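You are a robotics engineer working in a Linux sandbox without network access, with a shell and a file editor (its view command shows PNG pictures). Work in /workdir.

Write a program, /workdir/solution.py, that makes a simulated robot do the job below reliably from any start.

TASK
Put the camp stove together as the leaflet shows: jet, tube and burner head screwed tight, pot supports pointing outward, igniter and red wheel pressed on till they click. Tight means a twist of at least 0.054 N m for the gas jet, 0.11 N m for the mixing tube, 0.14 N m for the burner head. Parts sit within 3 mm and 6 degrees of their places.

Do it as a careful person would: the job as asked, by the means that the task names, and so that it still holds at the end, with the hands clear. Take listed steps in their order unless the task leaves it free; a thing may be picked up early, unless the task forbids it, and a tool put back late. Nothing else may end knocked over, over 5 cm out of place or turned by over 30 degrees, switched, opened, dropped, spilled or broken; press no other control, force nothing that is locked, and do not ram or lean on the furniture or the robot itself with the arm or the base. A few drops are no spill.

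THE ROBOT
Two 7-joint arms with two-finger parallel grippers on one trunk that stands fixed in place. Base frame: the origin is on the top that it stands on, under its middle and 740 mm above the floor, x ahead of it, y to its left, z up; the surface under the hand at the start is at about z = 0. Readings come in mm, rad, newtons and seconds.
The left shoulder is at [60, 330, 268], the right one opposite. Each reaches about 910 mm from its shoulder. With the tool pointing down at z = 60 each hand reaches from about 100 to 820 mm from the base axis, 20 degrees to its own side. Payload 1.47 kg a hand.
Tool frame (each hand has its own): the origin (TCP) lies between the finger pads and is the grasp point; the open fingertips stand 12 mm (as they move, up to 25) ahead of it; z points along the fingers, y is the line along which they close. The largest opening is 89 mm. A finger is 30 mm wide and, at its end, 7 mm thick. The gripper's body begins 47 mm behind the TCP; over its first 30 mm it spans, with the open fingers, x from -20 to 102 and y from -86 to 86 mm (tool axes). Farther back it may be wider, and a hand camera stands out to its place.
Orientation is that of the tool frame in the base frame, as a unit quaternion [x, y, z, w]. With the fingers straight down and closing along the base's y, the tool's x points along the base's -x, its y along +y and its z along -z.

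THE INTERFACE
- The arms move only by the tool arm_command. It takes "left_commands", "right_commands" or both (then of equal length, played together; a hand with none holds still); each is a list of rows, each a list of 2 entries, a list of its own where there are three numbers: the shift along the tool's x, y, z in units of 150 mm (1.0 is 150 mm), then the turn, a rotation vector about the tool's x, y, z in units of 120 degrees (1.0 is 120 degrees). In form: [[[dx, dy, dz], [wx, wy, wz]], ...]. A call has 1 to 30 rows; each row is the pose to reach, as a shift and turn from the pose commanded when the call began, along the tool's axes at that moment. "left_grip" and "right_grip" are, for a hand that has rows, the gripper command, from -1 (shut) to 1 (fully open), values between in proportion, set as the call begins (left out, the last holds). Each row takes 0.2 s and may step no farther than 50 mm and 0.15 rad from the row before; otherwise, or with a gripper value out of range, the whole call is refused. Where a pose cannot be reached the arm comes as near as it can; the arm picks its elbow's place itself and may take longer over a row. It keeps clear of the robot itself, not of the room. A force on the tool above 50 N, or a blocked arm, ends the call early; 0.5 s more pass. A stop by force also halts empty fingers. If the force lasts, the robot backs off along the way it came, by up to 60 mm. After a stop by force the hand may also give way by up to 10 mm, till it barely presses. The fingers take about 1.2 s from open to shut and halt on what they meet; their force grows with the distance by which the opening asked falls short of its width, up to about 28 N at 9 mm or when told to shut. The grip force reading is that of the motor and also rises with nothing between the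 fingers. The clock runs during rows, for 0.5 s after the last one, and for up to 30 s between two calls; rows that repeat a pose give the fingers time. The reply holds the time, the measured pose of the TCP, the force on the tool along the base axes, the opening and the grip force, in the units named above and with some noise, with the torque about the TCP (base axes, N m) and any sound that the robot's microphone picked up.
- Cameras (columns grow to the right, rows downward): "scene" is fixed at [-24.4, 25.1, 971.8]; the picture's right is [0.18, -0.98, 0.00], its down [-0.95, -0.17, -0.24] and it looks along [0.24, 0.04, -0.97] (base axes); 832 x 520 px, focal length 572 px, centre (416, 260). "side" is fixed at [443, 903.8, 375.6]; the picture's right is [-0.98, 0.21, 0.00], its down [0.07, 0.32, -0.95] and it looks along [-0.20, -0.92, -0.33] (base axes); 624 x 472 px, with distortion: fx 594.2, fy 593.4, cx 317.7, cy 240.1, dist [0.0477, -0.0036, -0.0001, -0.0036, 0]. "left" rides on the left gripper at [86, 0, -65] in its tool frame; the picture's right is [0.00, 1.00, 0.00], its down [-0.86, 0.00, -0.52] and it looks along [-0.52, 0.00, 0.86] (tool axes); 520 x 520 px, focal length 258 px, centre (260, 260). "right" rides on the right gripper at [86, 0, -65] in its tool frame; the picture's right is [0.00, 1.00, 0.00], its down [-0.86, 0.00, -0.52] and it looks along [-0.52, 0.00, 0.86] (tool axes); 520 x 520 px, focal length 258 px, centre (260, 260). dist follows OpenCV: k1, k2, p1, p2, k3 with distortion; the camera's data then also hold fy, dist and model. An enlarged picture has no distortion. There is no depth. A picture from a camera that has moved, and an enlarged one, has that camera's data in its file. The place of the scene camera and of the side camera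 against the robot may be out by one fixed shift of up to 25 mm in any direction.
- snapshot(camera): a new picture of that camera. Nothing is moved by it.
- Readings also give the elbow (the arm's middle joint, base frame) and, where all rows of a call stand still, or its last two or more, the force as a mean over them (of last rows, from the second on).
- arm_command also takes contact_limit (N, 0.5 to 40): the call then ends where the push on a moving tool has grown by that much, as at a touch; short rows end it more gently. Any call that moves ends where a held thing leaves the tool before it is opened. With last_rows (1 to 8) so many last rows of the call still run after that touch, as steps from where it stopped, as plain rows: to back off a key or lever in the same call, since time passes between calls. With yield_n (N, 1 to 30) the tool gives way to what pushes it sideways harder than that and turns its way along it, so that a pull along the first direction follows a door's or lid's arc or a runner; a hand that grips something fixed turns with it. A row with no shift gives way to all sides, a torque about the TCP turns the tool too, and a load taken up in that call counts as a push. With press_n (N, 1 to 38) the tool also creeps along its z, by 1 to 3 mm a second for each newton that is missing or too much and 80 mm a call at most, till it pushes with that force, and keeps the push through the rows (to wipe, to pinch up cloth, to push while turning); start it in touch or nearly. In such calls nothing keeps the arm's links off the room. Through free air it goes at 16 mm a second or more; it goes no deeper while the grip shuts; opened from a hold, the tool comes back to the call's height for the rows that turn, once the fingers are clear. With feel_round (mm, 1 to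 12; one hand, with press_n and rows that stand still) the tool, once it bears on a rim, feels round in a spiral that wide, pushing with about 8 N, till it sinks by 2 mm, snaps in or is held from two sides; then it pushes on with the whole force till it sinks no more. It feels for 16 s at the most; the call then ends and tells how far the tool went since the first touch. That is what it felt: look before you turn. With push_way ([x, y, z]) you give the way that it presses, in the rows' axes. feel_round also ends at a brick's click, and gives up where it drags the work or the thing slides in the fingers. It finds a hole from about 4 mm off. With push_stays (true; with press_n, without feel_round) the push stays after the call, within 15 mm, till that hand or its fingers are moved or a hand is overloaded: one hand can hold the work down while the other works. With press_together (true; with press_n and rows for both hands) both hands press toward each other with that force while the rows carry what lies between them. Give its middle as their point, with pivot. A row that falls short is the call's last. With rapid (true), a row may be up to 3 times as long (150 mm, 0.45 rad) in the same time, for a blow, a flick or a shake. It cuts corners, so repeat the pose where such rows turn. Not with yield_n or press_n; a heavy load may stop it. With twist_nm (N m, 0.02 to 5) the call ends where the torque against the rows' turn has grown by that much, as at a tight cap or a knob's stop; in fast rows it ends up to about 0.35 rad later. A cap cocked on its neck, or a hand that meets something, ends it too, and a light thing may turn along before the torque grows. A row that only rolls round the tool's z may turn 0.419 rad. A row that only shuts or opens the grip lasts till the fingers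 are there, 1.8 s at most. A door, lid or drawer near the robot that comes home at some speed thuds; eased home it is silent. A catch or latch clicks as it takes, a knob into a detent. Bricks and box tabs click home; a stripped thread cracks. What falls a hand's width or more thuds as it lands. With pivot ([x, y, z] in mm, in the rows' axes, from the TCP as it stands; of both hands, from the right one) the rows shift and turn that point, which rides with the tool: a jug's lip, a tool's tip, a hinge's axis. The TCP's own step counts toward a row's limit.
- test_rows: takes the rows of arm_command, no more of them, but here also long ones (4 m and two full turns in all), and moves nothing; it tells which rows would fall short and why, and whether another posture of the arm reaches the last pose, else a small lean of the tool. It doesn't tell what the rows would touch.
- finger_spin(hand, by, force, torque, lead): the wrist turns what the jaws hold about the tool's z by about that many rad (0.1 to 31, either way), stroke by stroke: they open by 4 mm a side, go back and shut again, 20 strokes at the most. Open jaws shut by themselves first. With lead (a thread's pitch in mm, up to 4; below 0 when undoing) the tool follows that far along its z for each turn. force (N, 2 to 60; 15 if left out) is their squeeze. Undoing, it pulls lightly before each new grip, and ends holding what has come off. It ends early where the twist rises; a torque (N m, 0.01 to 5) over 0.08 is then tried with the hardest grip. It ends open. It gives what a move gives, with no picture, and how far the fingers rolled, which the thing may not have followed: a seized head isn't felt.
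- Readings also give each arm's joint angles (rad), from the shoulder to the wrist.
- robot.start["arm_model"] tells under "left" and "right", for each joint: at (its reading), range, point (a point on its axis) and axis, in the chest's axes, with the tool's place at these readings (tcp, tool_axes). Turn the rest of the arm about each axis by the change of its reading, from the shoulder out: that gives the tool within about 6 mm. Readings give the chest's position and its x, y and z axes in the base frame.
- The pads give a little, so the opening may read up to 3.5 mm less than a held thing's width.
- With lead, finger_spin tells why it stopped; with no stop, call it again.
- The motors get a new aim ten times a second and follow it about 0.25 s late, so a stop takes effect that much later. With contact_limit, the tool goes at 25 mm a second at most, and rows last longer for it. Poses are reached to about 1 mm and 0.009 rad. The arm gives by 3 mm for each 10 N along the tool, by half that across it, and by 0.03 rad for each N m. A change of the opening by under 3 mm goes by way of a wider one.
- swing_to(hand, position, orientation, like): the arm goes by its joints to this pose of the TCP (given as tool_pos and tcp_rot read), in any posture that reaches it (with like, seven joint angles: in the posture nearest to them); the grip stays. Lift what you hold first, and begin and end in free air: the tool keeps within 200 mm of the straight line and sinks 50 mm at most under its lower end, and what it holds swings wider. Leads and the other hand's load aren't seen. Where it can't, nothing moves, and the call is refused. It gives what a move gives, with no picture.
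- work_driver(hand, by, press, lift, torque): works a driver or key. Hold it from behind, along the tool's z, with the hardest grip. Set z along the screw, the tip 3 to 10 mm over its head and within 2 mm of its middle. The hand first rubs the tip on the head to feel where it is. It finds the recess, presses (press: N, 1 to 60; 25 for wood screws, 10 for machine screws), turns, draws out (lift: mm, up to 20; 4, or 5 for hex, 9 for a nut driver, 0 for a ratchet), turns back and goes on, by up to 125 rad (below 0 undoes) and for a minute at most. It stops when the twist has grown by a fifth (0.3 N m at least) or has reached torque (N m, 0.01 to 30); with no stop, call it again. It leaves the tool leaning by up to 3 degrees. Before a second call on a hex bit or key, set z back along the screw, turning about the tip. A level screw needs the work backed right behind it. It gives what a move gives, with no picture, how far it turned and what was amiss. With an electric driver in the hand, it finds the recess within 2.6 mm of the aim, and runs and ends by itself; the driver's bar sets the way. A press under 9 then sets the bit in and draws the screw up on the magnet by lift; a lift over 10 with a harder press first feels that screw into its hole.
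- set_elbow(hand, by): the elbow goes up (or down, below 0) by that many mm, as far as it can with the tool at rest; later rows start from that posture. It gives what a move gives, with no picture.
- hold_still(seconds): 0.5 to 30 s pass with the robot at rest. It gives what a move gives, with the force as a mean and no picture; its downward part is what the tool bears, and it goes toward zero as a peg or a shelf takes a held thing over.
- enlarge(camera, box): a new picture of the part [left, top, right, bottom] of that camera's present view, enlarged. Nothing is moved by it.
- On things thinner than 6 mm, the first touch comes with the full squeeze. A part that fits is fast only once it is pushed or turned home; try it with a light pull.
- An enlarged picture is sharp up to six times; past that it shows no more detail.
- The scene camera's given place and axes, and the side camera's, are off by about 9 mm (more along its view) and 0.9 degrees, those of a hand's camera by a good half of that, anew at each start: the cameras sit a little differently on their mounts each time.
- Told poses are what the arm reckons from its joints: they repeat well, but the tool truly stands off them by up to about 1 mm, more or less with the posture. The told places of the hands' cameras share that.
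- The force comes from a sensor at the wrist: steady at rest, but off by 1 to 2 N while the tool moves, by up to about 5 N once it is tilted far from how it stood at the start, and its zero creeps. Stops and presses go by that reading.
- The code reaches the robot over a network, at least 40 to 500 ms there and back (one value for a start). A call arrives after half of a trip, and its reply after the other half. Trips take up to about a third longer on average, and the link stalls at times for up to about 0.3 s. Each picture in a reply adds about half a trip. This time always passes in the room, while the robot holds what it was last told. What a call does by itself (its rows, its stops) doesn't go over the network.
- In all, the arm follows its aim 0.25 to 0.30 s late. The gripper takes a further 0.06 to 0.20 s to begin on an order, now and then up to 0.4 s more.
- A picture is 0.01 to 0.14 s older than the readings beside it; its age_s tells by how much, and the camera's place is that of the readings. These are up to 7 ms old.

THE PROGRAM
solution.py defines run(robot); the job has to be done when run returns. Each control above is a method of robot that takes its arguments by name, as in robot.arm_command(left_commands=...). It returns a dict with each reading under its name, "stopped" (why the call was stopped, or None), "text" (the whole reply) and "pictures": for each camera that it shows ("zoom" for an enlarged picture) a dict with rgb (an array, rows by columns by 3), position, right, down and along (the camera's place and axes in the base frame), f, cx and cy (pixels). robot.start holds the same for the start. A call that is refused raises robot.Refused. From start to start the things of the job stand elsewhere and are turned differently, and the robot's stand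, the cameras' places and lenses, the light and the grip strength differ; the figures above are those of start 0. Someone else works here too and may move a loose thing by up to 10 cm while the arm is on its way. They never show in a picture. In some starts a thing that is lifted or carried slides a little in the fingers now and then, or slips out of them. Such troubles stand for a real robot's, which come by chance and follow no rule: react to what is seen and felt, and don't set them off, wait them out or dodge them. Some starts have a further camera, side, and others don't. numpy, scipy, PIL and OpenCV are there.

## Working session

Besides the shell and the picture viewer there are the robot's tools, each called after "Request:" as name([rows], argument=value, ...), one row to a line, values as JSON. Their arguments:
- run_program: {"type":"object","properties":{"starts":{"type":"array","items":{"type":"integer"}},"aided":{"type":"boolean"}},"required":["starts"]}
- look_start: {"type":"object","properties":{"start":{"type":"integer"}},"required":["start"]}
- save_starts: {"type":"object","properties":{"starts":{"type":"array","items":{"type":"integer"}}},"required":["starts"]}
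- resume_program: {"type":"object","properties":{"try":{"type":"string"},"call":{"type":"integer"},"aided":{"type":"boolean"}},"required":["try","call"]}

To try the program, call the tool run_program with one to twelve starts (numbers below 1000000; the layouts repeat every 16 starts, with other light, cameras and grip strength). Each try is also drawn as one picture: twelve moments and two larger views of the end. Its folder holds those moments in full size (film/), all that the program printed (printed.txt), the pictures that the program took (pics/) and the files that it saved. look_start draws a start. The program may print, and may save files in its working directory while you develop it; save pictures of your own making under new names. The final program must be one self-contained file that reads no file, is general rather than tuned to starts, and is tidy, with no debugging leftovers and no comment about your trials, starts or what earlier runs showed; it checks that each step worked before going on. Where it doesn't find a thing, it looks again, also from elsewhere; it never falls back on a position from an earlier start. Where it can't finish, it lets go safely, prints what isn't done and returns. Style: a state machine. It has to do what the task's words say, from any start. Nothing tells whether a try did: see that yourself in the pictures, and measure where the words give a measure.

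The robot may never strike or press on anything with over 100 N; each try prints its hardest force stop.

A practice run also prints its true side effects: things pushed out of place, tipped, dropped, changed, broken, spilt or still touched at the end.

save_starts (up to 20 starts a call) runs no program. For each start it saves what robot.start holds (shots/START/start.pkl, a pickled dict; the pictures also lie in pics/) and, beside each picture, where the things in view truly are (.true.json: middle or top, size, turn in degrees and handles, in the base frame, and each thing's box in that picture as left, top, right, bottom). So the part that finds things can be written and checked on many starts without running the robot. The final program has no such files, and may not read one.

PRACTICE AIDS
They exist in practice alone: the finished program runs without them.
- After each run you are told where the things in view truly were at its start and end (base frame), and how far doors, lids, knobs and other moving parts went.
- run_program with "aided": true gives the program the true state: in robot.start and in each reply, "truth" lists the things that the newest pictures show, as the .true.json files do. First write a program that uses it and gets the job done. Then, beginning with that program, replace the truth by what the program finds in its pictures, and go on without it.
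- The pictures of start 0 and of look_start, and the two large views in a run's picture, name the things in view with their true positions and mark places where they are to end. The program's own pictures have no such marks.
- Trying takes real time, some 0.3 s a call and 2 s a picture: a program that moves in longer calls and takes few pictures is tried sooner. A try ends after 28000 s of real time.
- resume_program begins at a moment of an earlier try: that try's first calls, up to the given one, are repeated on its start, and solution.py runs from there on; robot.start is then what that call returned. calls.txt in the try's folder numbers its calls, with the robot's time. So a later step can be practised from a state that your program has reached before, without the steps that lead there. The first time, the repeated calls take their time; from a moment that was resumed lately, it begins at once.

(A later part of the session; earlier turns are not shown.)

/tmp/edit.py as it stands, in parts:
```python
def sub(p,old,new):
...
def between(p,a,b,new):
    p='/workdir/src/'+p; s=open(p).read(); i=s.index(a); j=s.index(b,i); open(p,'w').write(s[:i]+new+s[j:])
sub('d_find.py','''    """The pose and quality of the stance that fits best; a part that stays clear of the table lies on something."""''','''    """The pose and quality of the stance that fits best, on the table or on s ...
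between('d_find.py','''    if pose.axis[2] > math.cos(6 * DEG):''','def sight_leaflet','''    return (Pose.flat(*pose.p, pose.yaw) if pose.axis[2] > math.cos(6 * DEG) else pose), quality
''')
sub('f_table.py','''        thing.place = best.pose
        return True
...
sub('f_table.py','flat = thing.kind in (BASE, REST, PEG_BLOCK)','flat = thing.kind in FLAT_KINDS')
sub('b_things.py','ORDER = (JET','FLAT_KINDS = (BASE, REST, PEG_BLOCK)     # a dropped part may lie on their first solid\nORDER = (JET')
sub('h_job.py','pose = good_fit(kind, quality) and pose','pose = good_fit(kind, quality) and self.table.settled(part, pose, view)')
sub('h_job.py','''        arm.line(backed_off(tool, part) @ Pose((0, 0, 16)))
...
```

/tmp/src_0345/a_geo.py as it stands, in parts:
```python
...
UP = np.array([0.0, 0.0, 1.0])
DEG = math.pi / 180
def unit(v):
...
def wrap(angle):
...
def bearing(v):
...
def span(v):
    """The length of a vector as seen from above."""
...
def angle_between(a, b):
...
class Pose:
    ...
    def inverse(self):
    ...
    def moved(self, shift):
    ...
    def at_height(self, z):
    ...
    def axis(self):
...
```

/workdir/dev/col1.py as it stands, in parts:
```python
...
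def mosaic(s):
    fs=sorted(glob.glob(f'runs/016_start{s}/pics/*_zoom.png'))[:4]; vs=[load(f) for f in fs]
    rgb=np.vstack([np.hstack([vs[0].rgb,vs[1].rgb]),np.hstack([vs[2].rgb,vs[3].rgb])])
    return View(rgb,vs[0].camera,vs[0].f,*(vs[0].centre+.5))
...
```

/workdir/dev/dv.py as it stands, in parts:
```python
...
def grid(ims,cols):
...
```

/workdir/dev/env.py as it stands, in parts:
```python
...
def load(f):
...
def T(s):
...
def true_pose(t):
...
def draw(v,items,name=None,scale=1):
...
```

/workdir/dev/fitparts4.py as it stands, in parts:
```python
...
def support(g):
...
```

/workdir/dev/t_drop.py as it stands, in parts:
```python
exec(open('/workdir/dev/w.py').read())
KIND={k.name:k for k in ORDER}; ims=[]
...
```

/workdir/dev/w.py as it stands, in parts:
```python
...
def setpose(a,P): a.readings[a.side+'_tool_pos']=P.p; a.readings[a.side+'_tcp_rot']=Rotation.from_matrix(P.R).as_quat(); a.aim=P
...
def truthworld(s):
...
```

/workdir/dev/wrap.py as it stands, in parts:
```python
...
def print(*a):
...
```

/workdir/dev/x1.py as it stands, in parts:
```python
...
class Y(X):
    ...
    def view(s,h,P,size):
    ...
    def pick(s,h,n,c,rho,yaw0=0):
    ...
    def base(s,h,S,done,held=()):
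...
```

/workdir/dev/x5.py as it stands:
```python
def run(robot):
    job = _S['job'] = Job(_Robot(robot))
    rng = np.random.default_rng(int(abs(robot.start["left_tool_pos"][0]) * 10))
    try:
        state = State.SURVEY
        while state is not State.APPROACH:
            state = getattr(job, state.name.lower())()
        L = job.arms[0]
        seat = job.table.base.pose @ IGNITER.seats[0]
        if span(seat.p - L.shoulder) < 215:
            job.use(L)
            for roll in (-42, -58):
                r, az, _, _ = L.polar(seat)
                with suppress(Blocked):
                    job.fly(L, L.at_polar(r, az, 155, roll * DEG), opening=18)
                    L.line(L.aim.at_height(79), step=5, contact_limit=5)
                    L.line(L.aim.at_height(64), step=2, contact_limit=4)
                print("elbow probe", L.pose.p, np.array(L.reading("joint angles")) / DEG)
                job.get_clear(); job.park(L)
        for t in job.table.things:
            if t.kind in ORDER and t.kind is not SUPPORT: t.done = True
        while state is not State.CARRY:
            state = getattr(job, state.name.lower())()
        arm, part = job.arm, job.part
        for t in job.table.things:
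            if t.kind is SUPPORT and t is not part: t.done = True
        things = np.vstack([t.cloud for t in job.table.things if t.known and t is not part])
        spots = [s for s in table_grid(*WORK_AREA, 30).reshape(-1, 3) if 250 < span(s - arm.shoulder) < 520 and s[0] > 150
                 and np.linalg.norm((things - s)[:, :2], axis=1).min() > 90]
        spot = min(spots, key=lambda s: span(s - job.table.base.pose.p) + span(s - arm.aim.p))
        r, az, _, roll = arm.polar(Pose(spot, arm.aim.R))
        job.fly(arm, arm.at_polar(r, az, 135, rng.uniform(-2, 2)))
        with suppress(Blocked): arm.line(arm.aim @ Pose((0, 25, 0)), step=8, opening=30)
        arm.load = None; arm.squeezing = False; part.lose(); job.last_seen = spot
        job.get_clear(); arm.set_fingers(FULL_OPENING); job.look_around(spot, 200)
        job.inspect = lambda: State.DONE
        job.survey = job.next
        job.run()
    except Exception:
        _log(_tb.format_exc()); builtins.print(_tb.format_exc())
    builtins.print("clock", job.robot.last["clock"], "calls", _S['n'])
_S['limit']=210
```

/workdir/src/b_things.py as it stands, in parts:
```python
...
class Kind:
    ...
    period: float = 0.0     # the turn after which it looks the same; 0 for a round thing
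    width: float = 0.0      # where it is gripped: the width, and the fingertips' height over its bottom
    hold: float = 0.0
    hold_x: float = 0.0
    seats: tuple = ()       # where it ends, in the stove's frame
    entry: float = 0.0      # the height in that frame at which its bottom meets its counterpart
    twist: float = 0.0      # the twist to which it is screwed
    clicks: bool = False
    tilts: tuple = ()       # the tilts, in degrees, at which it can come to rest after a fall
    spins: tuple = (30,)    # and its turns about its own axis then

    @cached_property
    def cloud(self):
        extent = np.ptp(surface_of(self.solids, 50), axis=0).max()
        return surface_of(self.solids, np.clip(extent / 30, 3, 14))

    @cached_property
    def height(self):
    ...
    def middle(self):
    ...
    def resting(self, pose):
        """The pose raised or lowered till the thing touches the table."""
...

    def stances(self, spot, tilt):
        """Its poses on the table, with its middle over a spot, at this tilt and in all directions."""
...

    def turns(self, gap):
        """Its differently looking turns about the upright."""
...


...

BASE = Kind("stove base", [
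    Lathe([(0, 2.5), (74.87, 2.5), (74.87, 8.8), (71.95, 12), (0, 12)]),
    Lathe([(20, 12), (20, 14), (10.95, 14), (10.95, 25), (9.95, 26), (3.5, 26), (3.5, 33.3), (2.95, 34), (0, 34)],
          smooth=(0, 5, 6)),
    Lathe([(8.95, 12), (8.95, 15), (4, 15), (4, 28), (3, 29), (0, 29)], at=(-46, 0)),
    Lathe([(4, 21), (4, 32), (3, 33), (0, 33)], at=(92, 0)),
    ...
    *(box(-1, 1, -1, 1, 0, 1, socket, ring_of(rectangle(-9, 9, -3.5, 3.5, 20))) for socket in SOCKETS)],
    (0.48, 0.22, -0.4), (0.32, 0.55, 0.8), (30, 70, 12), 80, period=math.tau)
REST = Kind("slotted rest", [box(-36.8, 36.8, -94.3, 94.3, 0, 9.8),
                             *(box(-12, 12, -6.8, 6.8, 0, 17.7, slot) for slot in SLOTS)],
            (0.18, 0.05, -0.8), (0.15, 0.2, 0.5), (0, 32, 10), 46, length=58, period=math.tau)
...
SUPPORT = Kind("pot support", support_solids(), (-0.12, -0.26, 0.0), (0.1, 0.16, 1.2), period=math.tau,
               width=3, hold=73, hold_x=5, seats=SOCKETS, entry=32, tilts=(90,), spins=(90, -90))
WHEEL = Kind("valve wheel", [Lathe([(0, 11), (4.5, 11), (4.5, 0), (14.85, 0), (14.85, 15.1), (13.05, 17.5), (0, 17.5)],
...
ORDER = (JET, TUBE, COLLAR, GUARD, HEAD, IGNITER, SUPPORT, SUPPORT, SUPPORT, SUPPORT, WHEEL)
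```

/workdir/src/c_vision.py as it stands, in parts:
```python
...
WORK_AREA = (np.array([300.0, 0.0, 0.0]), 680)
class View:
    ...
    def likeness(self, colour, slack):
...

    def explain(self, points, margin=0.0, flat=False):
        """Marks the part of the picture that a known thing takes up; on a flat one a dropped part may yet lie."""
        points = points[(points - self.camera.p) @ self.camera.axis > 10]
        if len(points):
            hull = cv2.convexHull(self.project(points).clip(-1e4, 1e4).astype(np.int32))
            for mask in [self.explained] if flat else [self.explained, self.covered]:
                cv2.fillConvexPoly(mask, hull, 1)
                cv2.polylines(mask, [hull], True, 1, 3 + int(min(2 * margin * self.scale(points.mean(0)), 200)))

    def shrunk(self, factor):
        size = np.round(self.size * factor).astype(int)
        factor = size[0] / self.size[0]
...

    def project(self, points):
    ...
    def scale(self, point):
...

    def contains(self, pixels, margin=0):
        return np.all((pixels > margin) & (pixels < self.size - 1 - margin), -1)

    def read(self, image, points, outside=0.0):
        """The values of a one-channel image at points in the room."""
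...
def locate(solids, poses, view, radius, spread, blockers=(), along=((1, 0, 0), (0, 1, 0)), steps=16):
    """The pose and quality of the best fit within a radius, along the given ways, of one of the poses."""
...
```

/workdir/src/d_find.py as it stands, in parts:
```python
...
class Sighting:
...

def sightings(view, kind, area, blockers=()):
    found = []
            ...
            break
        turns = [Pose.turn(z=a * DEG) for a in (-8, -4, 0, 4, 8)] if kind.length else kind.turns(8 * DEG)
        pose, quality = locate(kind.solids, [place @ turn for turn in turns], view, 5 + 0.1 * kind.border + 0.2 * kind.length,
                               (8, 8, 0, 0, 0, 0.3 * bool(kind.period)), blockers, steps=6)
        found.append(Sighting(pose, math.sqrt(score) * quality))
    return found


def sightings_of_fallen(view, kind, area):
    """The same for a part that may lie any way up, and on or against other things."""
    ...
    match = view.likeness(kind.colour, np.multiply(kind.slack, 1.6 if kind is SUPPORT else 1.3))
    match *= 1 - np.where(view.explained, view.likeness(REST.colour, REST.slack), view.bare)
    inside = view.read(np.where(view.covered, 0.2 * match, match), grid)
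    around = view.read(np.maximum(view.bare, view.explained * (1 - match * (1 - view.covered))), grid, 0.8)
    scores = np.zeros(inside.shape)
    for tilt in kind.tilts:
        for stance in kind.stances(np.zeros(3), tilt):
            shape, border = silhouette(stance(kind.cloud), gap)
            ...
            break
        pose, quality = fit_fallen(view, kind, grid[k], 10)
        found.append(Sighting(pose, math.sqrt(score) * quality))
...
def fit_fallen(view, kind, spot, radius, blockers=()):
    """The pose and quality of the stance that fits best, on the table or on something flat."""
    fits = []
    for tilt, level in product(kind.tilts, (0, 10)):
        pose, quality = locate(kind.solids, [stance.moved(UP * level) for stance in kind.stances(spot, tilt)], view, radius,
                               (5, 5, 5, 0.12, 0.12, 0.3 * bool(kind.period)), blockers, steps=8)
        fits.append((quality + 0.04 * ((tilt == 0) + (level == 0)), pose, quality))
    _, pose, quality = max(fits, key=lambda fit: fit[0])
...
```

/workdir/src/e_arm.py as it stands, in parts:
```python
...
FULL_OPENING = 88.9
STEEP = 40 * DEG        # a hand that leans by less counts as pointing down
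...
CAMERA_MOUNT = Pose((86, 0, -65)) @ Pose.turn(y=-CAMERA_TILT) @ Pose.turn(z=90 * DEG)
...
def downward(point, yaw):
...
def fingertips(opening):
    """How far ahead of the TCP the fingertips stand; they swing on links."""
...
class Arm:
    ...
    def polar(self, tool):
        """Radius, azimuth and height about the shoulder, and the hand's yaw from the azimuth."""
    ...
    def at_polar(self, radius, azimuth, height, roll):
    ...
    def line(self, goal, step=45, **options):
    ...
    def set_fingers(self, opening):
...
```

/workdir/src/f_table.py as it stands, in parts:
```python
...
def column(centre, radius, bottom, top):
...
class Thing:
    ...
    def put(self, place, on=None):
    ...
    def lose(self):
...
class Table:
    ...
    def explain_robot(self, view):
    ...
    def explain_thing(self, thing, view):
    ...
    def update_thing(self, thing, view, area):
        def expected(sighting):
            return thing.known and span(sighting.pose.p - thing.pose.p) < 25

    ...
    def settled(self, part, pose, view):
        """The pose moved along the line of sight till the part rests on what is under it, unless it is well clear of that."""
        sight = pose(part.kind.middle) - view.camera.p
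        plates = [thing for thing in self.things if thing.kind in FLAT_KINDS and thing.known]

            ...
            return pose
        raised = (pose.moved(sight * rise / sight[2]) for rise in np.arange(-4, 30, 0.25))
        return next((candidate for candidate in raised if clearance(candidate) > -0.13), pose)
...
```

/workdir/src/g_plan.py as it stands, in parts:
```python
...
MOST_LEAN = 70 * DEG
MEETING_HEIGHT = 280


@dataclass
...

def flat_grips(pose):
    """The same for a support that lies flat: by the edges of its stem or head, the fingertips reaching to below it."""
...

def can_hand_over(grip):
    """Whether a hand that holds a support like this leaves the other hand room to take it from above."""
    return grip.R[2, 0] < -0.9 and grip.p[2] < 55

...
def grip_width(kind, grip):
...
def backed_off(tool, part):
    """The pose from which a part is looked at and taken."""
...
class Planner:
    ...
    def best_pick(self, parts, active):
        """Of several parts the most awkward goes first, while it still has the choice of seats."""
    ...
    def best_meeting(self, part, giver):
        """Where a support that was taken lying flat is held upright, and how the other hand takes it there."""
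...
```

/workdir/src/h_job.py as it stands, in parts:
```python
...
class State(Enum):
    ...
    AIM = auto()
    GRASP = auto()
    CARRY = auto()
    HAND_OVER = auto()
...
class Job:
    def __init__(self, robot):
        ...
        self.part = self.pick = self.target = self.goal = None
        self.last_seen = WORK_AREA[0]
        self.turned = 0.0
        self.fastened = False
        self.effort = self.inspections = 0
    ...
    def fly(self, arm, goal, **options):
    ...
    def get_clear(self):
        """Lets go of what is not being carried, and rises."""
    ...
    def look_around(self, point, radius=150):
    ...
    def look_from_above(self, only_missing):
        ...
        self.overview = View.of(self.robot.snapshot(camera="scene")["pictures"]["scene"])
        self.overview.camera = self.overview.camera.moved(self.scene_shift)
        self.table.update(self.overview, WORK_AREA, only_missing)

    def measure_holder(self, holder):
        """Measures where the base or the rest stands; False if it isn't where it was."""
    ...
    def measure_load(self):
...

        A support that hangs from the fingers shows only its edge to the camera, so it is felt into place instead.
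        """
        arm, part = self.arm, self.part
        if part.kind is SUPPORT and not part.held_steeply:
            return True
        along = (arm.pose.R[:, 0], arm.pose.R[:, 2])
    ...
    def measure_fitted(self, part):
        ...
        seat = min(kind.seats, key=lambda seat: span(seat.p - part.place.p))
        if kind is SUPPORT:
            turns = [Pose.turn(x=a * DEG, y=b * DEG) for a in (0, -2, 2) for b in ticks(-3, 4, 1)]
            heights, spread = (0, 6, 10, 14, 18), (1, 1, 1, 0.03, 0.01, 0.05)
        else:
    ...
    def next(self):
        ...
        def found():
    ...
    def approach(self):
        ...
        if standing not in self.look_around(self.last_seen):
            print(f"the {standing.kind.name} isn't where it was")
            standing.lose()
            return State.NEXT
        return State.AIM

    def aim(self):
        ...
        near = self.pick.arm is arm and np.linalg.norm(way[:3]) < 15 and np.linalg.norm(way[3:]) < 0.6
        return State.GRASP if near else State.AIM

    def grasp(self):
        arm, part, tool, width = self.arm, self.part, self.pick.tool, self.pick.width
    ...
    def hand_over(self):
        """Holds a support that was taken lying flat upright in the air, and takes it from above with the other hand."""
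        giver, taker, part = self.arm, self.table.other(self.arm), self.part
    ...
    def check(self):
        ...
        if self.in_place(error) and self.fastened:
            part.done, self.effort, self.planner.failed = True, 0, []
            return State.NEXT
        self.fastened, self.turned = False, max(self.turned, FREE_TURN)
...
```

View /tmp/m.png

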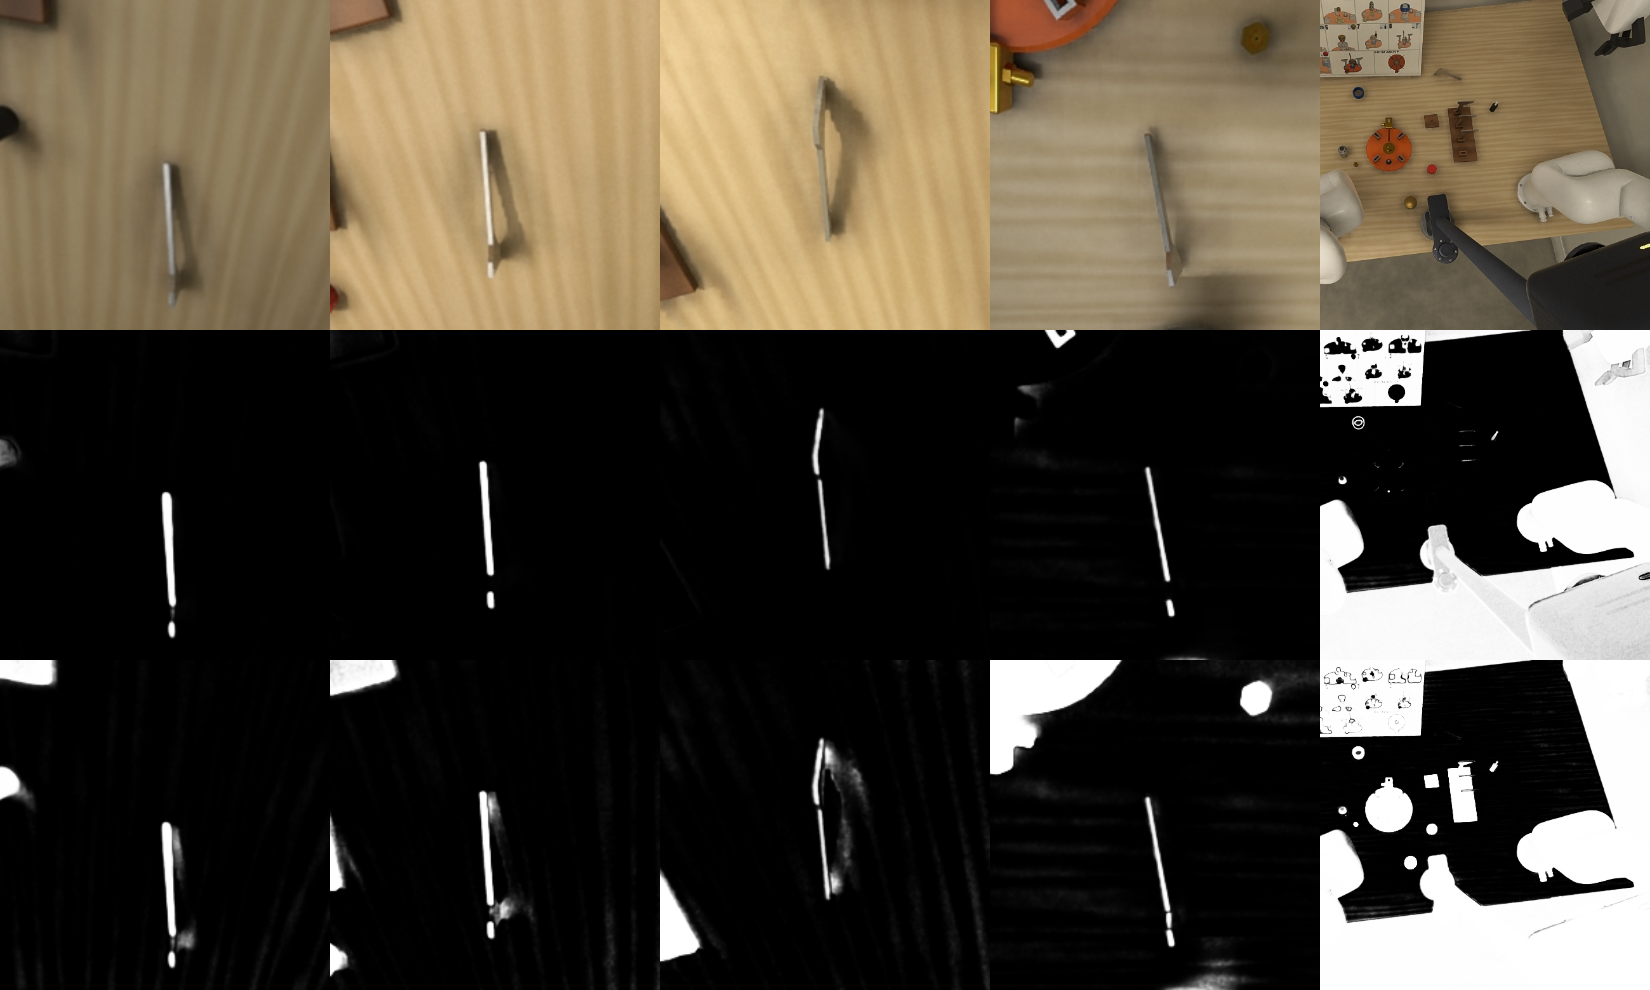

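```bash
cd /workdir; cat /tmp/e.py - > /tmp/edit.py <<'EOF'
sub('b_things.py','''    tilts: tuple = ()       # the tilts, in degrees, at which it can come to rest after a fall
    spins: tuple = (30,)    # and its turns about its own axis then
''','''    tilts: tuple = ()       # the tilts, in degrees, at which it can come to rest after a fall
    spins: tuple = (30,) * 4    # and its turn about its own axis at each of them
''')
between('b_things.py','    def stances(self','    def turns(self','''    def stances(self, spot, tilt, spin):
        """Its poses on the table, with its middle over a spot, at this tilt and in all directions."""
        gap = min(12 * DEG, 8 / self.size)
        poses = [Pose.turn(z=yaw) @ Pose.turn(y=tilt * DEG) @ Pose.turn(z=spin * DEG)
                 for yaw in np.arange(0, math.tau if tilt % 180 else max(self.period, gap) - 1e-6, gap)]
        return [self.resting(pose.moved(spot - pose(self.middle))) for pose in poses]

''')
sub('b_things.py','tilts=(90,), spins=(90, -90))','tilts=(90, 90, 70.5, 83), spins=(90, -90, 0, 180))')
sub('b_things.py','(30, 70, 12), 80, period','(30, 68, 12), 86, period')
sub('d_find.py','''    for tilt in kind.tilts:
        for stance in kind.stances(np.zeros(3), tilt):''','''    for tilt, spin in zip(kind.tilts, kind.spins):
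        for stance in kind.stances(np.zeros(3), tilt, spin):''')
sub('d_find.py','fit_fallen(view, kind, grid[k], 10)','fit_fallen(view, kind, grid[k], 8 + kind.size / 6)')
sub('d_find.py','''    for tilt, level in product(kind.tilts, (0, 10)):
        pose, quality = locate(kind.solids, [stance.moved(UP * level) for stance in kind.stances(spot, tilt)], view, radius,
                               (5, 5, 5, 0.12, 0.12, 0.3 * bool(kind.period)), blockers, steps=8)
''','''    for (tilt, spin), level in product(zip(kind.tilts, kind.spins), (0, 10)):
        stances = [stance.moved(UP * level) for stance in kind.stances(spot, tilt, spin)]
        spread = (5, 5, 5, 0.12, 0.12, 0.3 * bool(kind.period)) if spin % 180 else (3, 5, 5, 0.12, 0.01, 0.01)
        pose, quality = locate(kind.solids, stances, view, radius, spread, blockers, steps=8)
''')
sub('d_find.py','''        pose, quality = locate(kind.solids, [place @ turn for turn in turns], view, 5 + 0.1 * kind.border + 0.2 * kind.length,
                               (8, 8, 0, 0, 0, 0.3 * bool(kind.period)), blockers, steps=6)
        found.append(Sighting(pose, math.sqrt(score) * quality))
''','''        radius = 5 + 0.1 * kind.border + 0.2 * kind.length
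        spread = (8, 8, 6 * (kind is BASE), 0, 0, 0.3 * bool(kind.period))
        pose, quality = locate(kind.solids, [place @ turn for turn in turns], view, radius, spread, steps=6)
        found.append(Sighting(view.along_sight(pose, kind.middle, -pose.p[2]), math.sqrt(score) * quality))
''')
sub('d_find.py','def sightings(view, kind, area, blockers=()):','def sightings(view, kind, area):')
sub('c_vision.py','''    def contains(self''','''    def along_sight(self, pose, middle, rise):
        """The pose raised by so much along the line of sight through a thing's middle."""
        sight = pose(middle) - self.camera.p
        return pose.moved(sight * rise / sight[2])

    def contains(self''')
sub('f_table.py','''        sight = pose(part.kind.middle) - view.camera.p
''','')
sub('f_table.py','pose.moved(sight * rise / sight[2])','view.along_sight(pose, part.kind.middle, rise)')
sub('f_table.py','span(sighting.pose.p - thing.pose.p) < 25','span(sighting.pose.p - thing.pose.p) < (25 if thing.measured or thing is not self.base else 45)')
sub('g_plan.py','''    if kind is SUPPORT:
        return flat_grips(pose)
''','''    if kind is SUPPORT:
        return flat_grips(pose) if abs(pose.R[2, 1]) > 0.7 else edgewise_grips(pose)
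''')
sub('g_plan.py','''def can_hand_over(grip):''','''def edgewise_grips(pose):
    """The same for a support that has fallen over in its own plane and stands on its edge: by the faces of its stem."""
    bottom = pose(SUPPORT.cloud)[:, 2].min()
    styles = []
    for turn, height in product((math.pi, 0), (30, 20, 40, 10, 50)):
        centre = pose((0, 0, height))
        tool = downward(centre, bearing(pose.axis) + turn).at_height(max(centre[2] - 9, bottom + 3) + fingertips(3))
        grip = pose.inverse() @ tool
        styles.append((abs(height - 30) / 4 + 60 * (not can_hand_over(grip)), [grip]))
    return styles


def can_hand_over(grip):''')
sub('g_plan.py','return grip.R[2, 0] < -0.9 and grip.p[2] < 55','return grip.R[2, 0] < -0.9 and grip((0, 0, 20))[2] < 55')
sub('h_job.py','''        A support that hangs from the fingers shows only its edge to the camera, so it is felt into place instead.''','''        A support held by its faces shows only its edge to the camera, so it is felt into place instead.''')
sub('h_job.py','if part.kind is SUPPORT and not part.held_steeply:\n            return True','if part.kind is SUPPORT and grip_width(SUPPORT, part.place.inverse()) == SUPPORT.width:\n            return True')
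sub('h_job.py','''        self.overview.camera = self.overview.camera.moved(self.scene_shift)
''','''        self.overview.camera = self.overview.camera.moved(self.scene_shift)
        for spot in self.false_leads:
            self.overview.explain(column(spot[:2], 30, 0, 10))
''')
sub('h_job.py','''            print(f"the {standing.kind.name} isn't where it was")
            standing.lose()
            return State.NEXT
        return State.AIM''','''            print(f"the {standing.kind.name} isn't where it was")
            self.false_leads += [self.last_seen] * standing.disturbed
            standing.lose()
            return State.NEXT
        return State.AIM''')
sub('h_job.py','''        self.last_seen = WORK_AREA[0]
''','''        self.last_seen = WORK_AREA[0]
        self.false_leads = []
''')
sub('h_job.py','''            part.done, self.effort, self.planner.failed = True, 0, []
''','''            part.done, self.effort, self.planner.failed, self.false_leads = True, 0, [], []
''')
sub('h_job.py','''"""Holds a support that was taken lying flat upright in the air''','''"""Holds a support that was taken lying down upright in the air''')
EOF
python3 /tmp/edit.py && ./build.sh dev; cat > /tmp/p.py <<'EOF'
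exec(open('/workdir/dev/w.py').read())
ims=[]
for s,n,c,yaw in ((2,80,(408,-323,13),-82),(3,62,(336,-225,13),-99),(7,65,(497,-121,13),71),(8,193,(154,5,13),-173)):
    arms,tb=truthworld(s); t0=time.time()
    v=load(f'runs/026_start{s}/pics/{n:03d}_zoom.png'); c=np.array(c,float)
    part=[x for x in tb.things if x.kind is SUPPORT][0]; part.lose()
    for th in tb.things:
        if th.known and th.on is None: tb.explain_thing(th,v)
    a=min(arms,key=lambda a:span(a.shoulder-c)) if s!=8 else arms[1]; setpose(a,v.camera@CAMERA_MOUNT.inverse()); tb.explain_robot(v)
    g=sightings_of_fallen(v,SUPPORT,(c*(1,1,0)+(20,20,0),200))
    print(s,[(round(x.score,2),x.pose(SUPPORT.middle)-c,round(angle_between(x.pose.axis,UP)/DEG),round(x.pose.R[2,1],2)) for x in g],time.time()-t0)
    if g:
        b=max(g,key=lambda x:x.score); part.put(tb.settled(part,b.pose,v)); ims.append(draw(v,[(SUPPORT.solids,part.pose,())])[90:350,130:390])
        setpose(a,a.parking); pl=Planner(tb); pk=pl.best_pick([part],a)
        if pk:
            print('  pick',pk.cost,pk.arm.side,pk.tool.p,pk.width); a=pk.arm; setpose(a,pk.tool); part.put(pk.tool.inverse()@part.pose,a)
            print('  ',can_hand_over(part.place.inverse()),[x.p for x in pl.best_meeting(part,a)])
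cv2.imwrite('/tmp/m.png',cv2.resize(np.hstack(ims),None,fx=1.5,fy=1.5))
EOF
cat > /tmp/q.py <<'EOF'
exec(open('/workdir/dev/w.py').read())
import re
for d in sorted(glob.glob('runs/0[12][93456]_start*')):
    s=int(d.split('start')[1]); t=true_pose(T(s)['stove base'][0]); o=d[5:]
    for pat,area in (('*_zoom.png',(t.p+(15,15,0),130)),('00[1-9]_scene.png',WORK_AREA)):
        fs=sorted(glob.glob(d+'/pics/'+pat))
        if not fs: continue
        v=load(fs[0]); g=sorted(sightings(v,BASE,area),key=lambda x:-x.score)
        o+=' | '+' '.join(f'{x.score:.2f}@{span(x.pose.p-t.p):.0f}/{wrap(x.pose.yaw-t.yaw)/DEG:.0f}' for x in g)
    print(o,flush=True)
EOF
export OMP_NUM_THREADS=1 OPENBLAS_NUM_THREADS=1; (python3 /tmp/q.py > /tmp/q.txt 2>&1 &); python3 /tmp/p.py; sleep 20; cat /tmp/q.txt
```

```text
2138 solution.py
2 [(0.68, array([-5.1 ,  7.34,  0.77]), 71, np.float64(-0.02))] 2.9703073501586914
  pick 3.253966843772174 right [ 400.98 -298.62   32.21] 3
   True [array([360.35, -14.69, 315.19]), array([ 5.  ,  0.  , 97.59])]
3 [(0.52, array([-4.74, 10.61, 19.45]), 83, np.float64(0.0)), (0.41, array([-37.78, -24.3 , -18.76]), 95, np.float64(-0.97))] 4.948032855987549
  pick 3.152994081384434 right [ 334.27 -200.69   38.14] 3
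   True [array([300.  , -16.85, 312.07]), array([ 5.  ,  0.  , 97.59])]
7 [(0.47, array([66.85, 93.37, -8.13]), 88, np.float64(-1.0)), (0.45, array([110.48,  71.09,   0.11]), 71, np.float64(0.02)), (0.27, array([25.95, 87.45,  8.84]), 83, np.float64(-0.0))] 6.185909271240234
8 [(0.49, array([-7.34,  4.41, -1.25]), 71, np.float64(-0.0)), (0.29, array([11.98,  7.36,  9.09]), 83, np.float64(0.01))] 5.162644863128662
  pick 5.2836571302104165 right [164.49  11.65  32.19] 3
   True [array([300.05, -14.69, 315.2 ]), array([ 5.  , -0.  , 97.59])]
013_start12
014_start12
015_start12
016_start1 |  | 0.65@7/1
016_start11 | 0.29@16/-47 | 0.65@16/1
016_start13 |  | 0.73@30/1
016_start14 |  | 0.60@9/1
016_start15 | 0.31@17/0 | 0.65@17/0
016_start2 | 0.41@14/0 | 0.70@14/-0
016_start3 | 0.35@20/-0 | 0.61@20/-0
016_start4 |  | 0.63@35/1
016_start5 | 0.09@148/43 | 0.64@21/-0
016_start6 | 0.13@194/79 | 0.59@14/0
016_start7 | 0.30@24/0 | 0.58@23/0
016_start9 |  | 0.62@19/-1
019_start100 | 0.70@1/0 | 0.68@25/1
019_start101 | 0.66@7/0 | 0.69@16/0
019_start102 | 0.73@7/1 | 0.75@20/1
019_start103 | 0.62@2/-1 | 0.64@22/0
019_start104 | 0.61@1/-0 | 0.58@46/-1
019_start105 | 0.68@9/0 | 0.69@25/1
019_start109 | 0.51@7/-3 | 0.74@34/-0
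019_start110 | 0.66@6/0 | 0.66@34/-0
019_start112 | 0.62@5/1 | 0.60@14/-3
019_start113 | 0.50@21/-0 0.21@312/47
019_start114 | 0.71@7/1 | 0.62@4/0
019_start115 | 0.68@6/-0 | 0.63@22/0
023_start1000 | 0.69@7/0 | 0.60@14/-1
023_start1001 | 0.67@1/0 | 0.68@4/1
023_start1002 | 0.49@2/2 | 0.72@12/0
023_start1003 | 0.70@3/0 | 0.67@26/1
023_start1004 | 0.68@8/1 | 0.71@15/-0
023_start1005 | 0.67@7/1 | 0.71@26/1
024_start101 | 0.53@7/3 | 0.69@16/0
024_start102 | 0.72@7/1 | 0.74@20/1
024_start103 | 0.63@2/-1 | 0.64@22/0
024_start109 | 0.68@7/0 | 0.74@34/-0
024_start110 | 0.65@6/0 | 0.66@34/-0
024_start112 | 0.65@5/1 | 0.60@14/-3
024_start113 | 0.72@6/0 | 0.51@21/-0 0.21@310/44
024_start114 | 0.70@7/1 | 0.62@3/0
025_start103 | 0.63@1/-1 | 0.65@22/0
025_start114 | 0.70@7/1 | 0.62@4/0
026_start10 | 0.65@4/-1 | 0.67@22/0
026_start13 | 0.55@5/3 | 0.73@30/1
026_start14 | 0.62@5/0 | 0.60@9/1
026_start2 | 0.68@9/0 | 0.70@14/-0
026_start3 | 0.63@7/-0 | 0.61@20/-0
026_start6 | 0.74@6/0 | 0.60@14/1
026_start7 | 0.69@4/0 | 0.59@23/0
```

View /tmp/m.png

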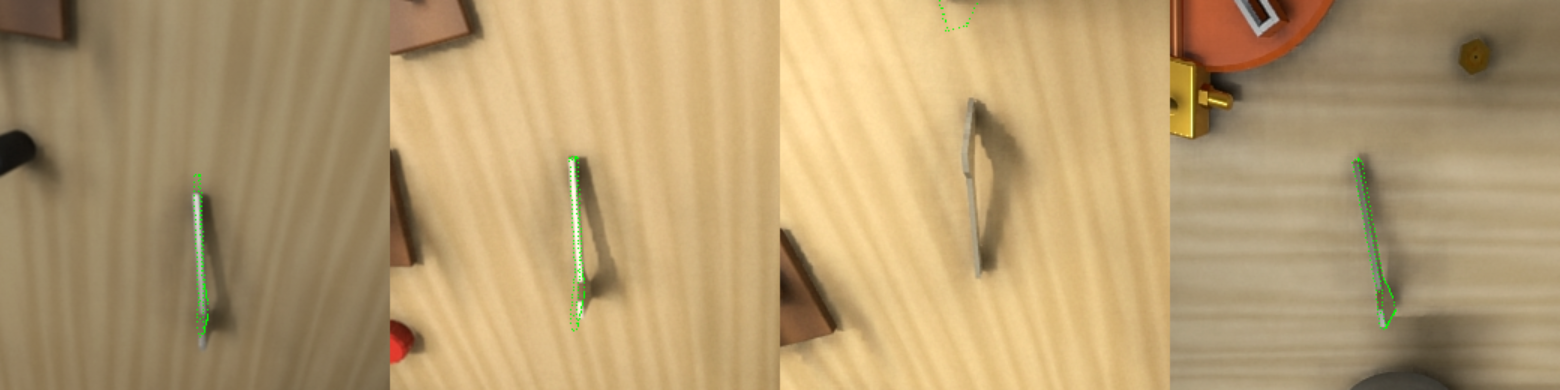

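```bash
cd /workdir; cat /tmp/e.py - > /tmp/edit.py <<'EOF'
sub('d_find.py','''    match *= 1 - np.where(view.explained, view.likeness(REST.colour, REST.slack), view.bare)
    inside = view.read(np.where(view.covered, 0.2 * match, match), grid)
    around = view.read(np.maximum(view.bare, view.explained * (1 - match * (1 - view.covered))), grid, 0.8)
''','''    match *= (1 - view.covered) * (1 - np.where(view.explained, view.likeness(REST.colour, REST.slack), view.bare))
    inside = view.read(match, grid)
    around = view.read(np.maximum(view.bare, view.explained * (1 - match)), grid, 0.8)
''')
between('g_plan.py','def edgewise_grips(pose):','def can_hand_over','''def edgewise_touches(pose):
    """A support that stands on its edge shows too little to be taken: these are tools beside it, to tip it over."""
    centre = pose(SUPPORT.middle)
    centre[2] = pose(SUPPORT.cloud)[:, 2].min() + 8 + fingertips(0)
    return [(abs(along) / 4, [pose.inverse() @ downward(centre, bearing(pose.axis) + turn) @ Pose((along, side, 0))])
            for turn, side, along in product((0, math.pi), (-TIPPING_WAY, TIPPING_WAY), (0, -15, 15))]


''')
sub('g_plan.py','flat_grips(pose) if abs(pose.R[2, 1]) > 0.7 else edgewise_grips(pose)','edgewise_touches(pose) if on_edge(pose) else flat_grips(pose)')
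sub('g_plan.py','def flat_grips(pose):','''def on_edge(support):
    return abs(support.R[2, 1]) < 0.5 and support.axis[2] < math.cos(STEEP)


def flat_grips(pose):''')
sub('g_plan.py','return grip.R[2, 0] < -0.9 and grip((0, 0, 20))[2] < 55','return grip.R[2, 0] < -0.9 and grip.p[2] < 55')
sub('g_plan.py','MEETING_HEIGHT = 280\n','MEETING_HEIGHT = 280\nTIPPING_WAY = 28\n')
sub('h_job.py','''        A support held by its faces shows only its edge to the camera, so it is felt into place instead.''','''        A support that hangs from the fingers shows only its edge to the camera, so it is felt into place instead.''')
sub('h_job.py','if part.kind is SUPPORT and grip_width(SUPPORT, part.place.inverse()) == SUPPORT.width:\n            return True','if part.kind is SUPPORT and not part.held_steeply:\n            return True')
sub('h_job.py','''    GRASP = auto()
''','''    TIP_OVER = auto()
    GRASP = auto()
''')
sub('h_job.py','''        return State.GRASP if near else State.AIM

''','''        return State.AIM if not near else State.TIP_OVER if kind is SUPPORT and on_edge(part.pose) else State.GRASP

    def tip_over(self):
        """Lays a support that stands on its edge flat, with a light push from the side."""
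        arm, part, tool = self.arm, self.part, self.pick.tool
        arm.line(backed_off(tool, part), opening=4)
        if not arm.line(tool, step=10, contact_limit=5):
            arm.line(tool @ Pose((0, tool.inverse()(part.middle)[1], 0)), step=5, contact_limit=5)
        self.get_clear()
        part.lose()
        arm.set_fingers(FULL_OPENING)
        self.look_around(self.last_seen)
        return State.NEXT

''')
sub('h_job.py','''taken lying down upright''','''taken lying flat upright''')
EOF
python3 /tmp/edit.py && ./build.sh dev; sed -i '/if pk:/,/best_meeting/d' /tmp/p.py; sed -i 's/pk=pl.best_pick(\[part\],a)/pk=pl.best_pick([part],a); print("  ",pk and (pk.cost,pk.tool.p,pk.width,on_edge(part.pose)))/' /tmp/p.py;  export OMP_NUM_THREADS=1 OPENBLAS_NUM_THREADS=1; (python3 dev/t_drop.py 12 3 > /tmp/d12.txt 2>&1 &) ; python3 /tmp/p.py; python3 dev/t_drop.py 8 > /tmp/d8.txt 2>&1; sleep 15; cat /tmp/d12.txt /tmp/d8.txt | sed 's/| up[^|]*//' | cut -c1-130; tail -2 /tmp/q.txt
```

```text
2152 solution.py
2 [(0.68, array([-5.1 ,  7.34,  0.77]), 71, np.float64(-0.02))] 2.8730857372283936
   (np.float64(3.1760604257761402), array([ 430.65, -312.78,   32.35]), 3, np.True_)
3 [(0.52, array([-4.74, 10.61, 19.45]), 83, np.float64(0.0)), (0.41, array([-37.78, -24.3 , -18.76]), 95, np.float64(-0.97))] 5.019754886627197
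   (np.float64(3.1417616680501217), array([ 358.61, -220.4 ,   42.91]), 3, np.True_)
7 [(0.47, array([66.85, 93.37, -8.13]), 88, np.float64(-1.0)), (0.45, array([110.48,  71.09,   0.11]), 71, np.float64(0.02)), (0.27, array([25.95, 87.45,  8.84]), 83, np.float64(-0.0))] 6.631333827972412
   None
8 [(0.49, array([-7.34,  4.41, -1.25]), 71, np.float64(-0.0)), (0.29, array([11.98,  7.36,  9.09]), 83, np.float64(0.01))] 5.2164881229400635
   (np.float64(5.387263637266237), array([150.83, -18.44,  32.34]), 3, np.True_)
12 as jet z8 tilt 137 | any 0.57@4/0 | close q=0.46 err=[-0.16 -1.8  -0.41] tilt=138 pick 46 lean 0 w=14 -> cost 12 at [548.71 407
12 g tube z29 tilt   0 | any 0.59@3/0 | close q=0.88 err=[-0.36 -0.58 -0.44] tilt=0 pick 11 lean 0 2.3s
12 collar z20 tilt  90 2.3s
12  guard z13 tilt  18 | any 0.55@1/0 | close q=0.44 err=[ 7.77 -9.16  5.54] tilt=177 pick 58 lean 27 w=58 -> cost 10 at [549.1  4
12 r head z16 tilt 180 | any 0.80@1/179 | close q=0.72 err=[ 0.03  0.38 -0.6 ] tilt=180 pick 44 lean 35 w=40 -> cost 8 at [547.29 
12 gniter z31 tilt   0 | any 0.74@1/0 | close q=0.97 err=[-0.55  0.81  2.44] tilt=0 pick 10 lean 0 2.8s
12 upport z12 tilt  90 | any 0.89@2/88 | close q=0.90 err=[-0.09  0.3  -0.86] tilt=89 pick 5 lean 2 3.1s
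12 upport z12 tilt  90 | any 0.40@95/88 0.73@2/86 0.37@127/91 | close q=0.87 err=[ 0.21  0.06 -0.58] tilt=90 pick 80 lean 0 2.7s
12 upport z2 tilt  90 | any 0.86@1/90 0.85@78/90 | close q=0.75 err=[ 0.93  0.45 -0.41] tilt=90 pick 11 lean 0 2.8s
12 upport z4 tilt  91 | any 0.70@49/86 0.62@132/90 | close q=0.82 err=[-0.08 -0.68 -0.51] tilt=90 pick 65 lean 4 3.4s
12  wheel z15 tilt  90 | any 0.83@1/86 | close q=0.59 err=[-0.19 -0.55 -0.08] tilt=92 pick 30 lean 0 w=30 -> cost 8 at [ 580.56 -2
3 as jet z19 tilt  90 | any 0.76@6/90 | close q=0.53 err=[10.    6.56  0.2 ] tilt=92 pick 39 lean 10 w=14 -> cost 14 at [ 519.7  -
3 g tube z15 tilt  90 | any 0.49@7/99 0.33@158/88 | close q=0.83 err=[ 0.08 -0.29 -0.63] tilt=90 pick 71 lean 0 w=57 -> cost 4 at 
3 collar z28 tilt  23 | any 0.32@10/95 0.23@31/96 0.23@33/88 | close q=0.54 err=[ -0.19 -11.17   3.58] tilt=90 pick 11 lean 27 w=3
3  guard z7 tilt   0 | any 0.77@1/0 | close q=0.96 err=[ 0.16 -0.41 -0.38] tilt=0 pick 14 lean 0 1.4s
3 gniter z21 tilt  90 | any 0.75@4/86 | close q=0.97 err=[ 2.97 -1.73  0.21] tilt=89 NOPICK 0.7s
3 upport z12 tilt  90 0.7s
3 upport z12 tilt  90 | any 0.80@1/86 0.58@103/91 | close q=0.88 err=[-0.04  0.33 -0.17] tilt=90 pick 19 lean 1 2.4s
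8 as jet z8 tilt   0 | any 0.60@0/0 0.51@109/90 | close q=0.94 err=[-0.49  0.15 -0.06] tilt=0 pick 18 lean 0 2.2s
8 g tube z22 tilt  72 | any 0.42@9/179 0.28@24/177 0.20@80/97 | close q=0.42 err=[-0.79  0.48  1.22] tilt=92 pick 86 lean 0 w=57 -
8 collar z23 tilt   0 | any 0.42@1/0 | close q=0.89 err=[-0.85  0.95 -2.72] tilt=0 pick 17 lean 0 1.9s
8  guard z7 tilt 180 | any 0.59@1/179 | close q=0.77 err=[ 0.24  0.23 -0.26] tilt=180 pick 64 lean 0 w=58 -> cost 10 at [548.91 43
8 r head z19 tilt  67 | any 0.53@4/70 | close q=0.48 err=[-1.01  0.16  0.11] tilt=64 pick 10 lean 10 w=40 -> cost 8 at [520. 430. 
8 gniter z9 tilt  90 | any 0.76@4/89 | close q=0.84 err=[-3.33 -1.44  0.28] tilt=89 pick 77 lean 0 w=67 -> cost 5 at [430.03 -83.5
8 upport z12 tilt  90 7.3s
8 upport z12 tilt  90 | any 0.71@97/90 0.69@25/88 | close q=0.73 err=[-0.26  0.77 -0.51] tilt=90 pick 82 lean 0 2.7s
8 upport z8 tilt  81 | any 0.83@2/84 | close q=0.94 err=[-0.15  0.11 -0.69] tilt=82 pick 10 lean 13 3.3s
8  wheel z16 tilt 111 | any 0.50@1/84 0.22@111/90 0.29@68/92 | close q=0.24 err=[-3.09 -4.62 -7.35] tilt=0 pick 30 lean 24 1.8s
026_start7 | 0.69@4/0 | 0.59@23/0
026_start8 | 0.64@1/0 | 0.57@24/1
```

```bash
cd /workdir; cat > /tmp/q.py <<'EOF'
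exec(open('/workdir/dev/w.py').read())
ims=[]
for s,n,c,yaw in ((3,62,(336,-225,13),-99),(7,65,(497,-121,13),71)):
    arms,tb=truthworld(s)
    v=load(f'runs/026_start{s}/pics/{n:03d}_zoom.png'); c=np.array(c,float)
    part=[x for x in tb.things if x.kind is SUPPORT][0]; part.lose()
    for th in tb.things:
        if th.known and th.on is None: tb.explain_thing(th,v)
    a=arms[1]; setpose(a,v.camera@CAMERA_MOUNT.inverse()); tb.explain_robot(v)
    g=sightings_of_fallen(v,SUPPORT,(c*(1,1,0)+(20,20,0),200))
    im=draw(v,[(SUPPORT.solids,x.pose,()) for x in g]); im[v.covered>0,0]=255; ims.append(im)
cv2.imwrite('/tmp/m.png',np.hstack(ims))
EOF
python3 /tmp/q.py
```

```text
(no output)
```

View /tmp/m.png

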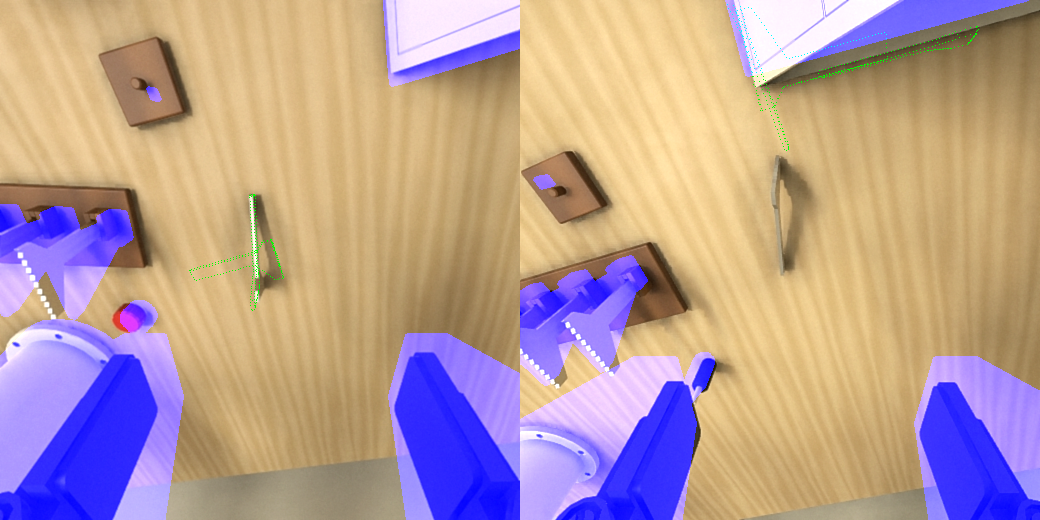

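```bash
cd /workdir; cat /tmp/e.py - > /tmp/edit.py <<'EOF'
between('c_vision.py','    def explain(self','    def shrunk','''    def explain(self, points, margin=0.0, flat=False):
        """Marks the part of the picture that a known thing takes up; on a flat one a dropped part may yet lie."""
        points = points[(points - self.camera.p) @ self.camera.axis > 10]
        if len(points):
            hull = cv2.convexHull(self.project(points).clip(-1e4, 1e4).astype(np.int32))
            marks = [(self.explained, margin), (self.covered, margin + 0.025 * np.ptp(points, axis=0).max())]
            for mask, rim in marks[:1] if flat else marks:
                cv2.fillConvexPoly(mask, hull, 1)
                cv2.polylines(mask, [hull], True, 1, 3 + int(min(2 * rim * self.scale(points.mean(0)), 200)))

''')
between('../dev/x5.py','        L = job.arms[0]','        for t in job.table.things:\n            if t.kind in ORDER','''        where = {(153, 100): "edge", (272, 40): "edge", (275, 114): "edge", (308, 76): "edge"}
        truth = next(t for t in robot.start["truth"] if t["name"] == "stove base")["centre"]
        mode = "edge" if any(abs(truth[0] - x) < 3 and abs(truth[1] - y) < 3 for x, y in where) else "rest" if int(truth[0]) % 2 else "base"
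        print("mode", mode)
''')
sub('../dev/x5.py',"            if t.kind is SUPPORT and t is not part: t.done = True","            if t.kind is SUPPORT and t is not part and mode != 'rest': t.done = True")
between('../dev/x5.py','        r, az, _, roll = arm.polar(Pose(spot','        arm.load = None; arm.squeezing','''        if mode == "base":
            spot = job.table.base.pose.p + unit((arm.aim.p - job.table.base.pose.p) * (1, 1, 0)) * rng.uniform(60, 100)
        if mode == "rest":
            arm.line(arm.aim.at_height(250)); spot = arm.aim.at_height(0).p
            way = unit((job.table.base.pose.p - spot) * (1, 1, 0))
            with suppress(Blocked): arm.line(arm.aim.moved(way * 30), step=10, opening=20)
        else:
            r, az, _, roll = arm.polar(Pose(spot, arm.aim.R))
            job.fly(arm, arm.at_polar(r, az, 135 if mode == "edge" else 240, rng.uniform(-2, 2)))
            with suppress(Blocked): arm.line(arm.aim @ Pose((0, 25, 0)), step=8, opening=30)
''')
sub('../dev/x5.py',"_S['limit']=210","_S['limit']=290")
EOF
python3 /tmp/edit.py && ./build.sh dev dev/x5.py; python3 /tmp/p.py 2>&1 | cut -c1-200
```

```text
2195 solution.py
2 [(0.68, array([-5.1 ,  7.34,  0.77]), 71, np.float64(-0.02))] 3.2914414405822754
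   (np.float64(3.1760604257761402), array([ 430.65, -312.78,   32.35]), 3, np.True_)
3 [(0.52, array([-4.74, 10.61, 19.45]), 83, np.float64(0.0)), (0.41, array([-37.78, -24.3 , -18.76]), 95, np.float64(-0.97))] 5.354441165924072
   (np.float64(3.1417616680501217), array([ 358.61, -220.4 ,   42.91]), 3, np.True_)
7 [(0.38, array([4.41, 1.15, 1.67]), 70, np.float64(0.01)), (0.34, array([-171.26,   19.87,    9.4 ]), 83, np.float64(-0.0)), (0.37, array([-175.  ,   94.87,    0.93]), 71, np.float64(-0.0))] 6.659343
   (np.float64(4.133054974421041), array([ 474.53, -111.39,   32.25]), 3, np.True_)
8 [(0.49, array([-7.34,  4.41, -1.25]), 71, np.float64(-0.0)), (0.29, array([11.98,  7.36,  9.09]), 83, np.float64(0.01))] 5.268011808395386
   (np.float64(5.387263637266237), array([150.83, -18.44,  32.34]), 3, np.True_)
```

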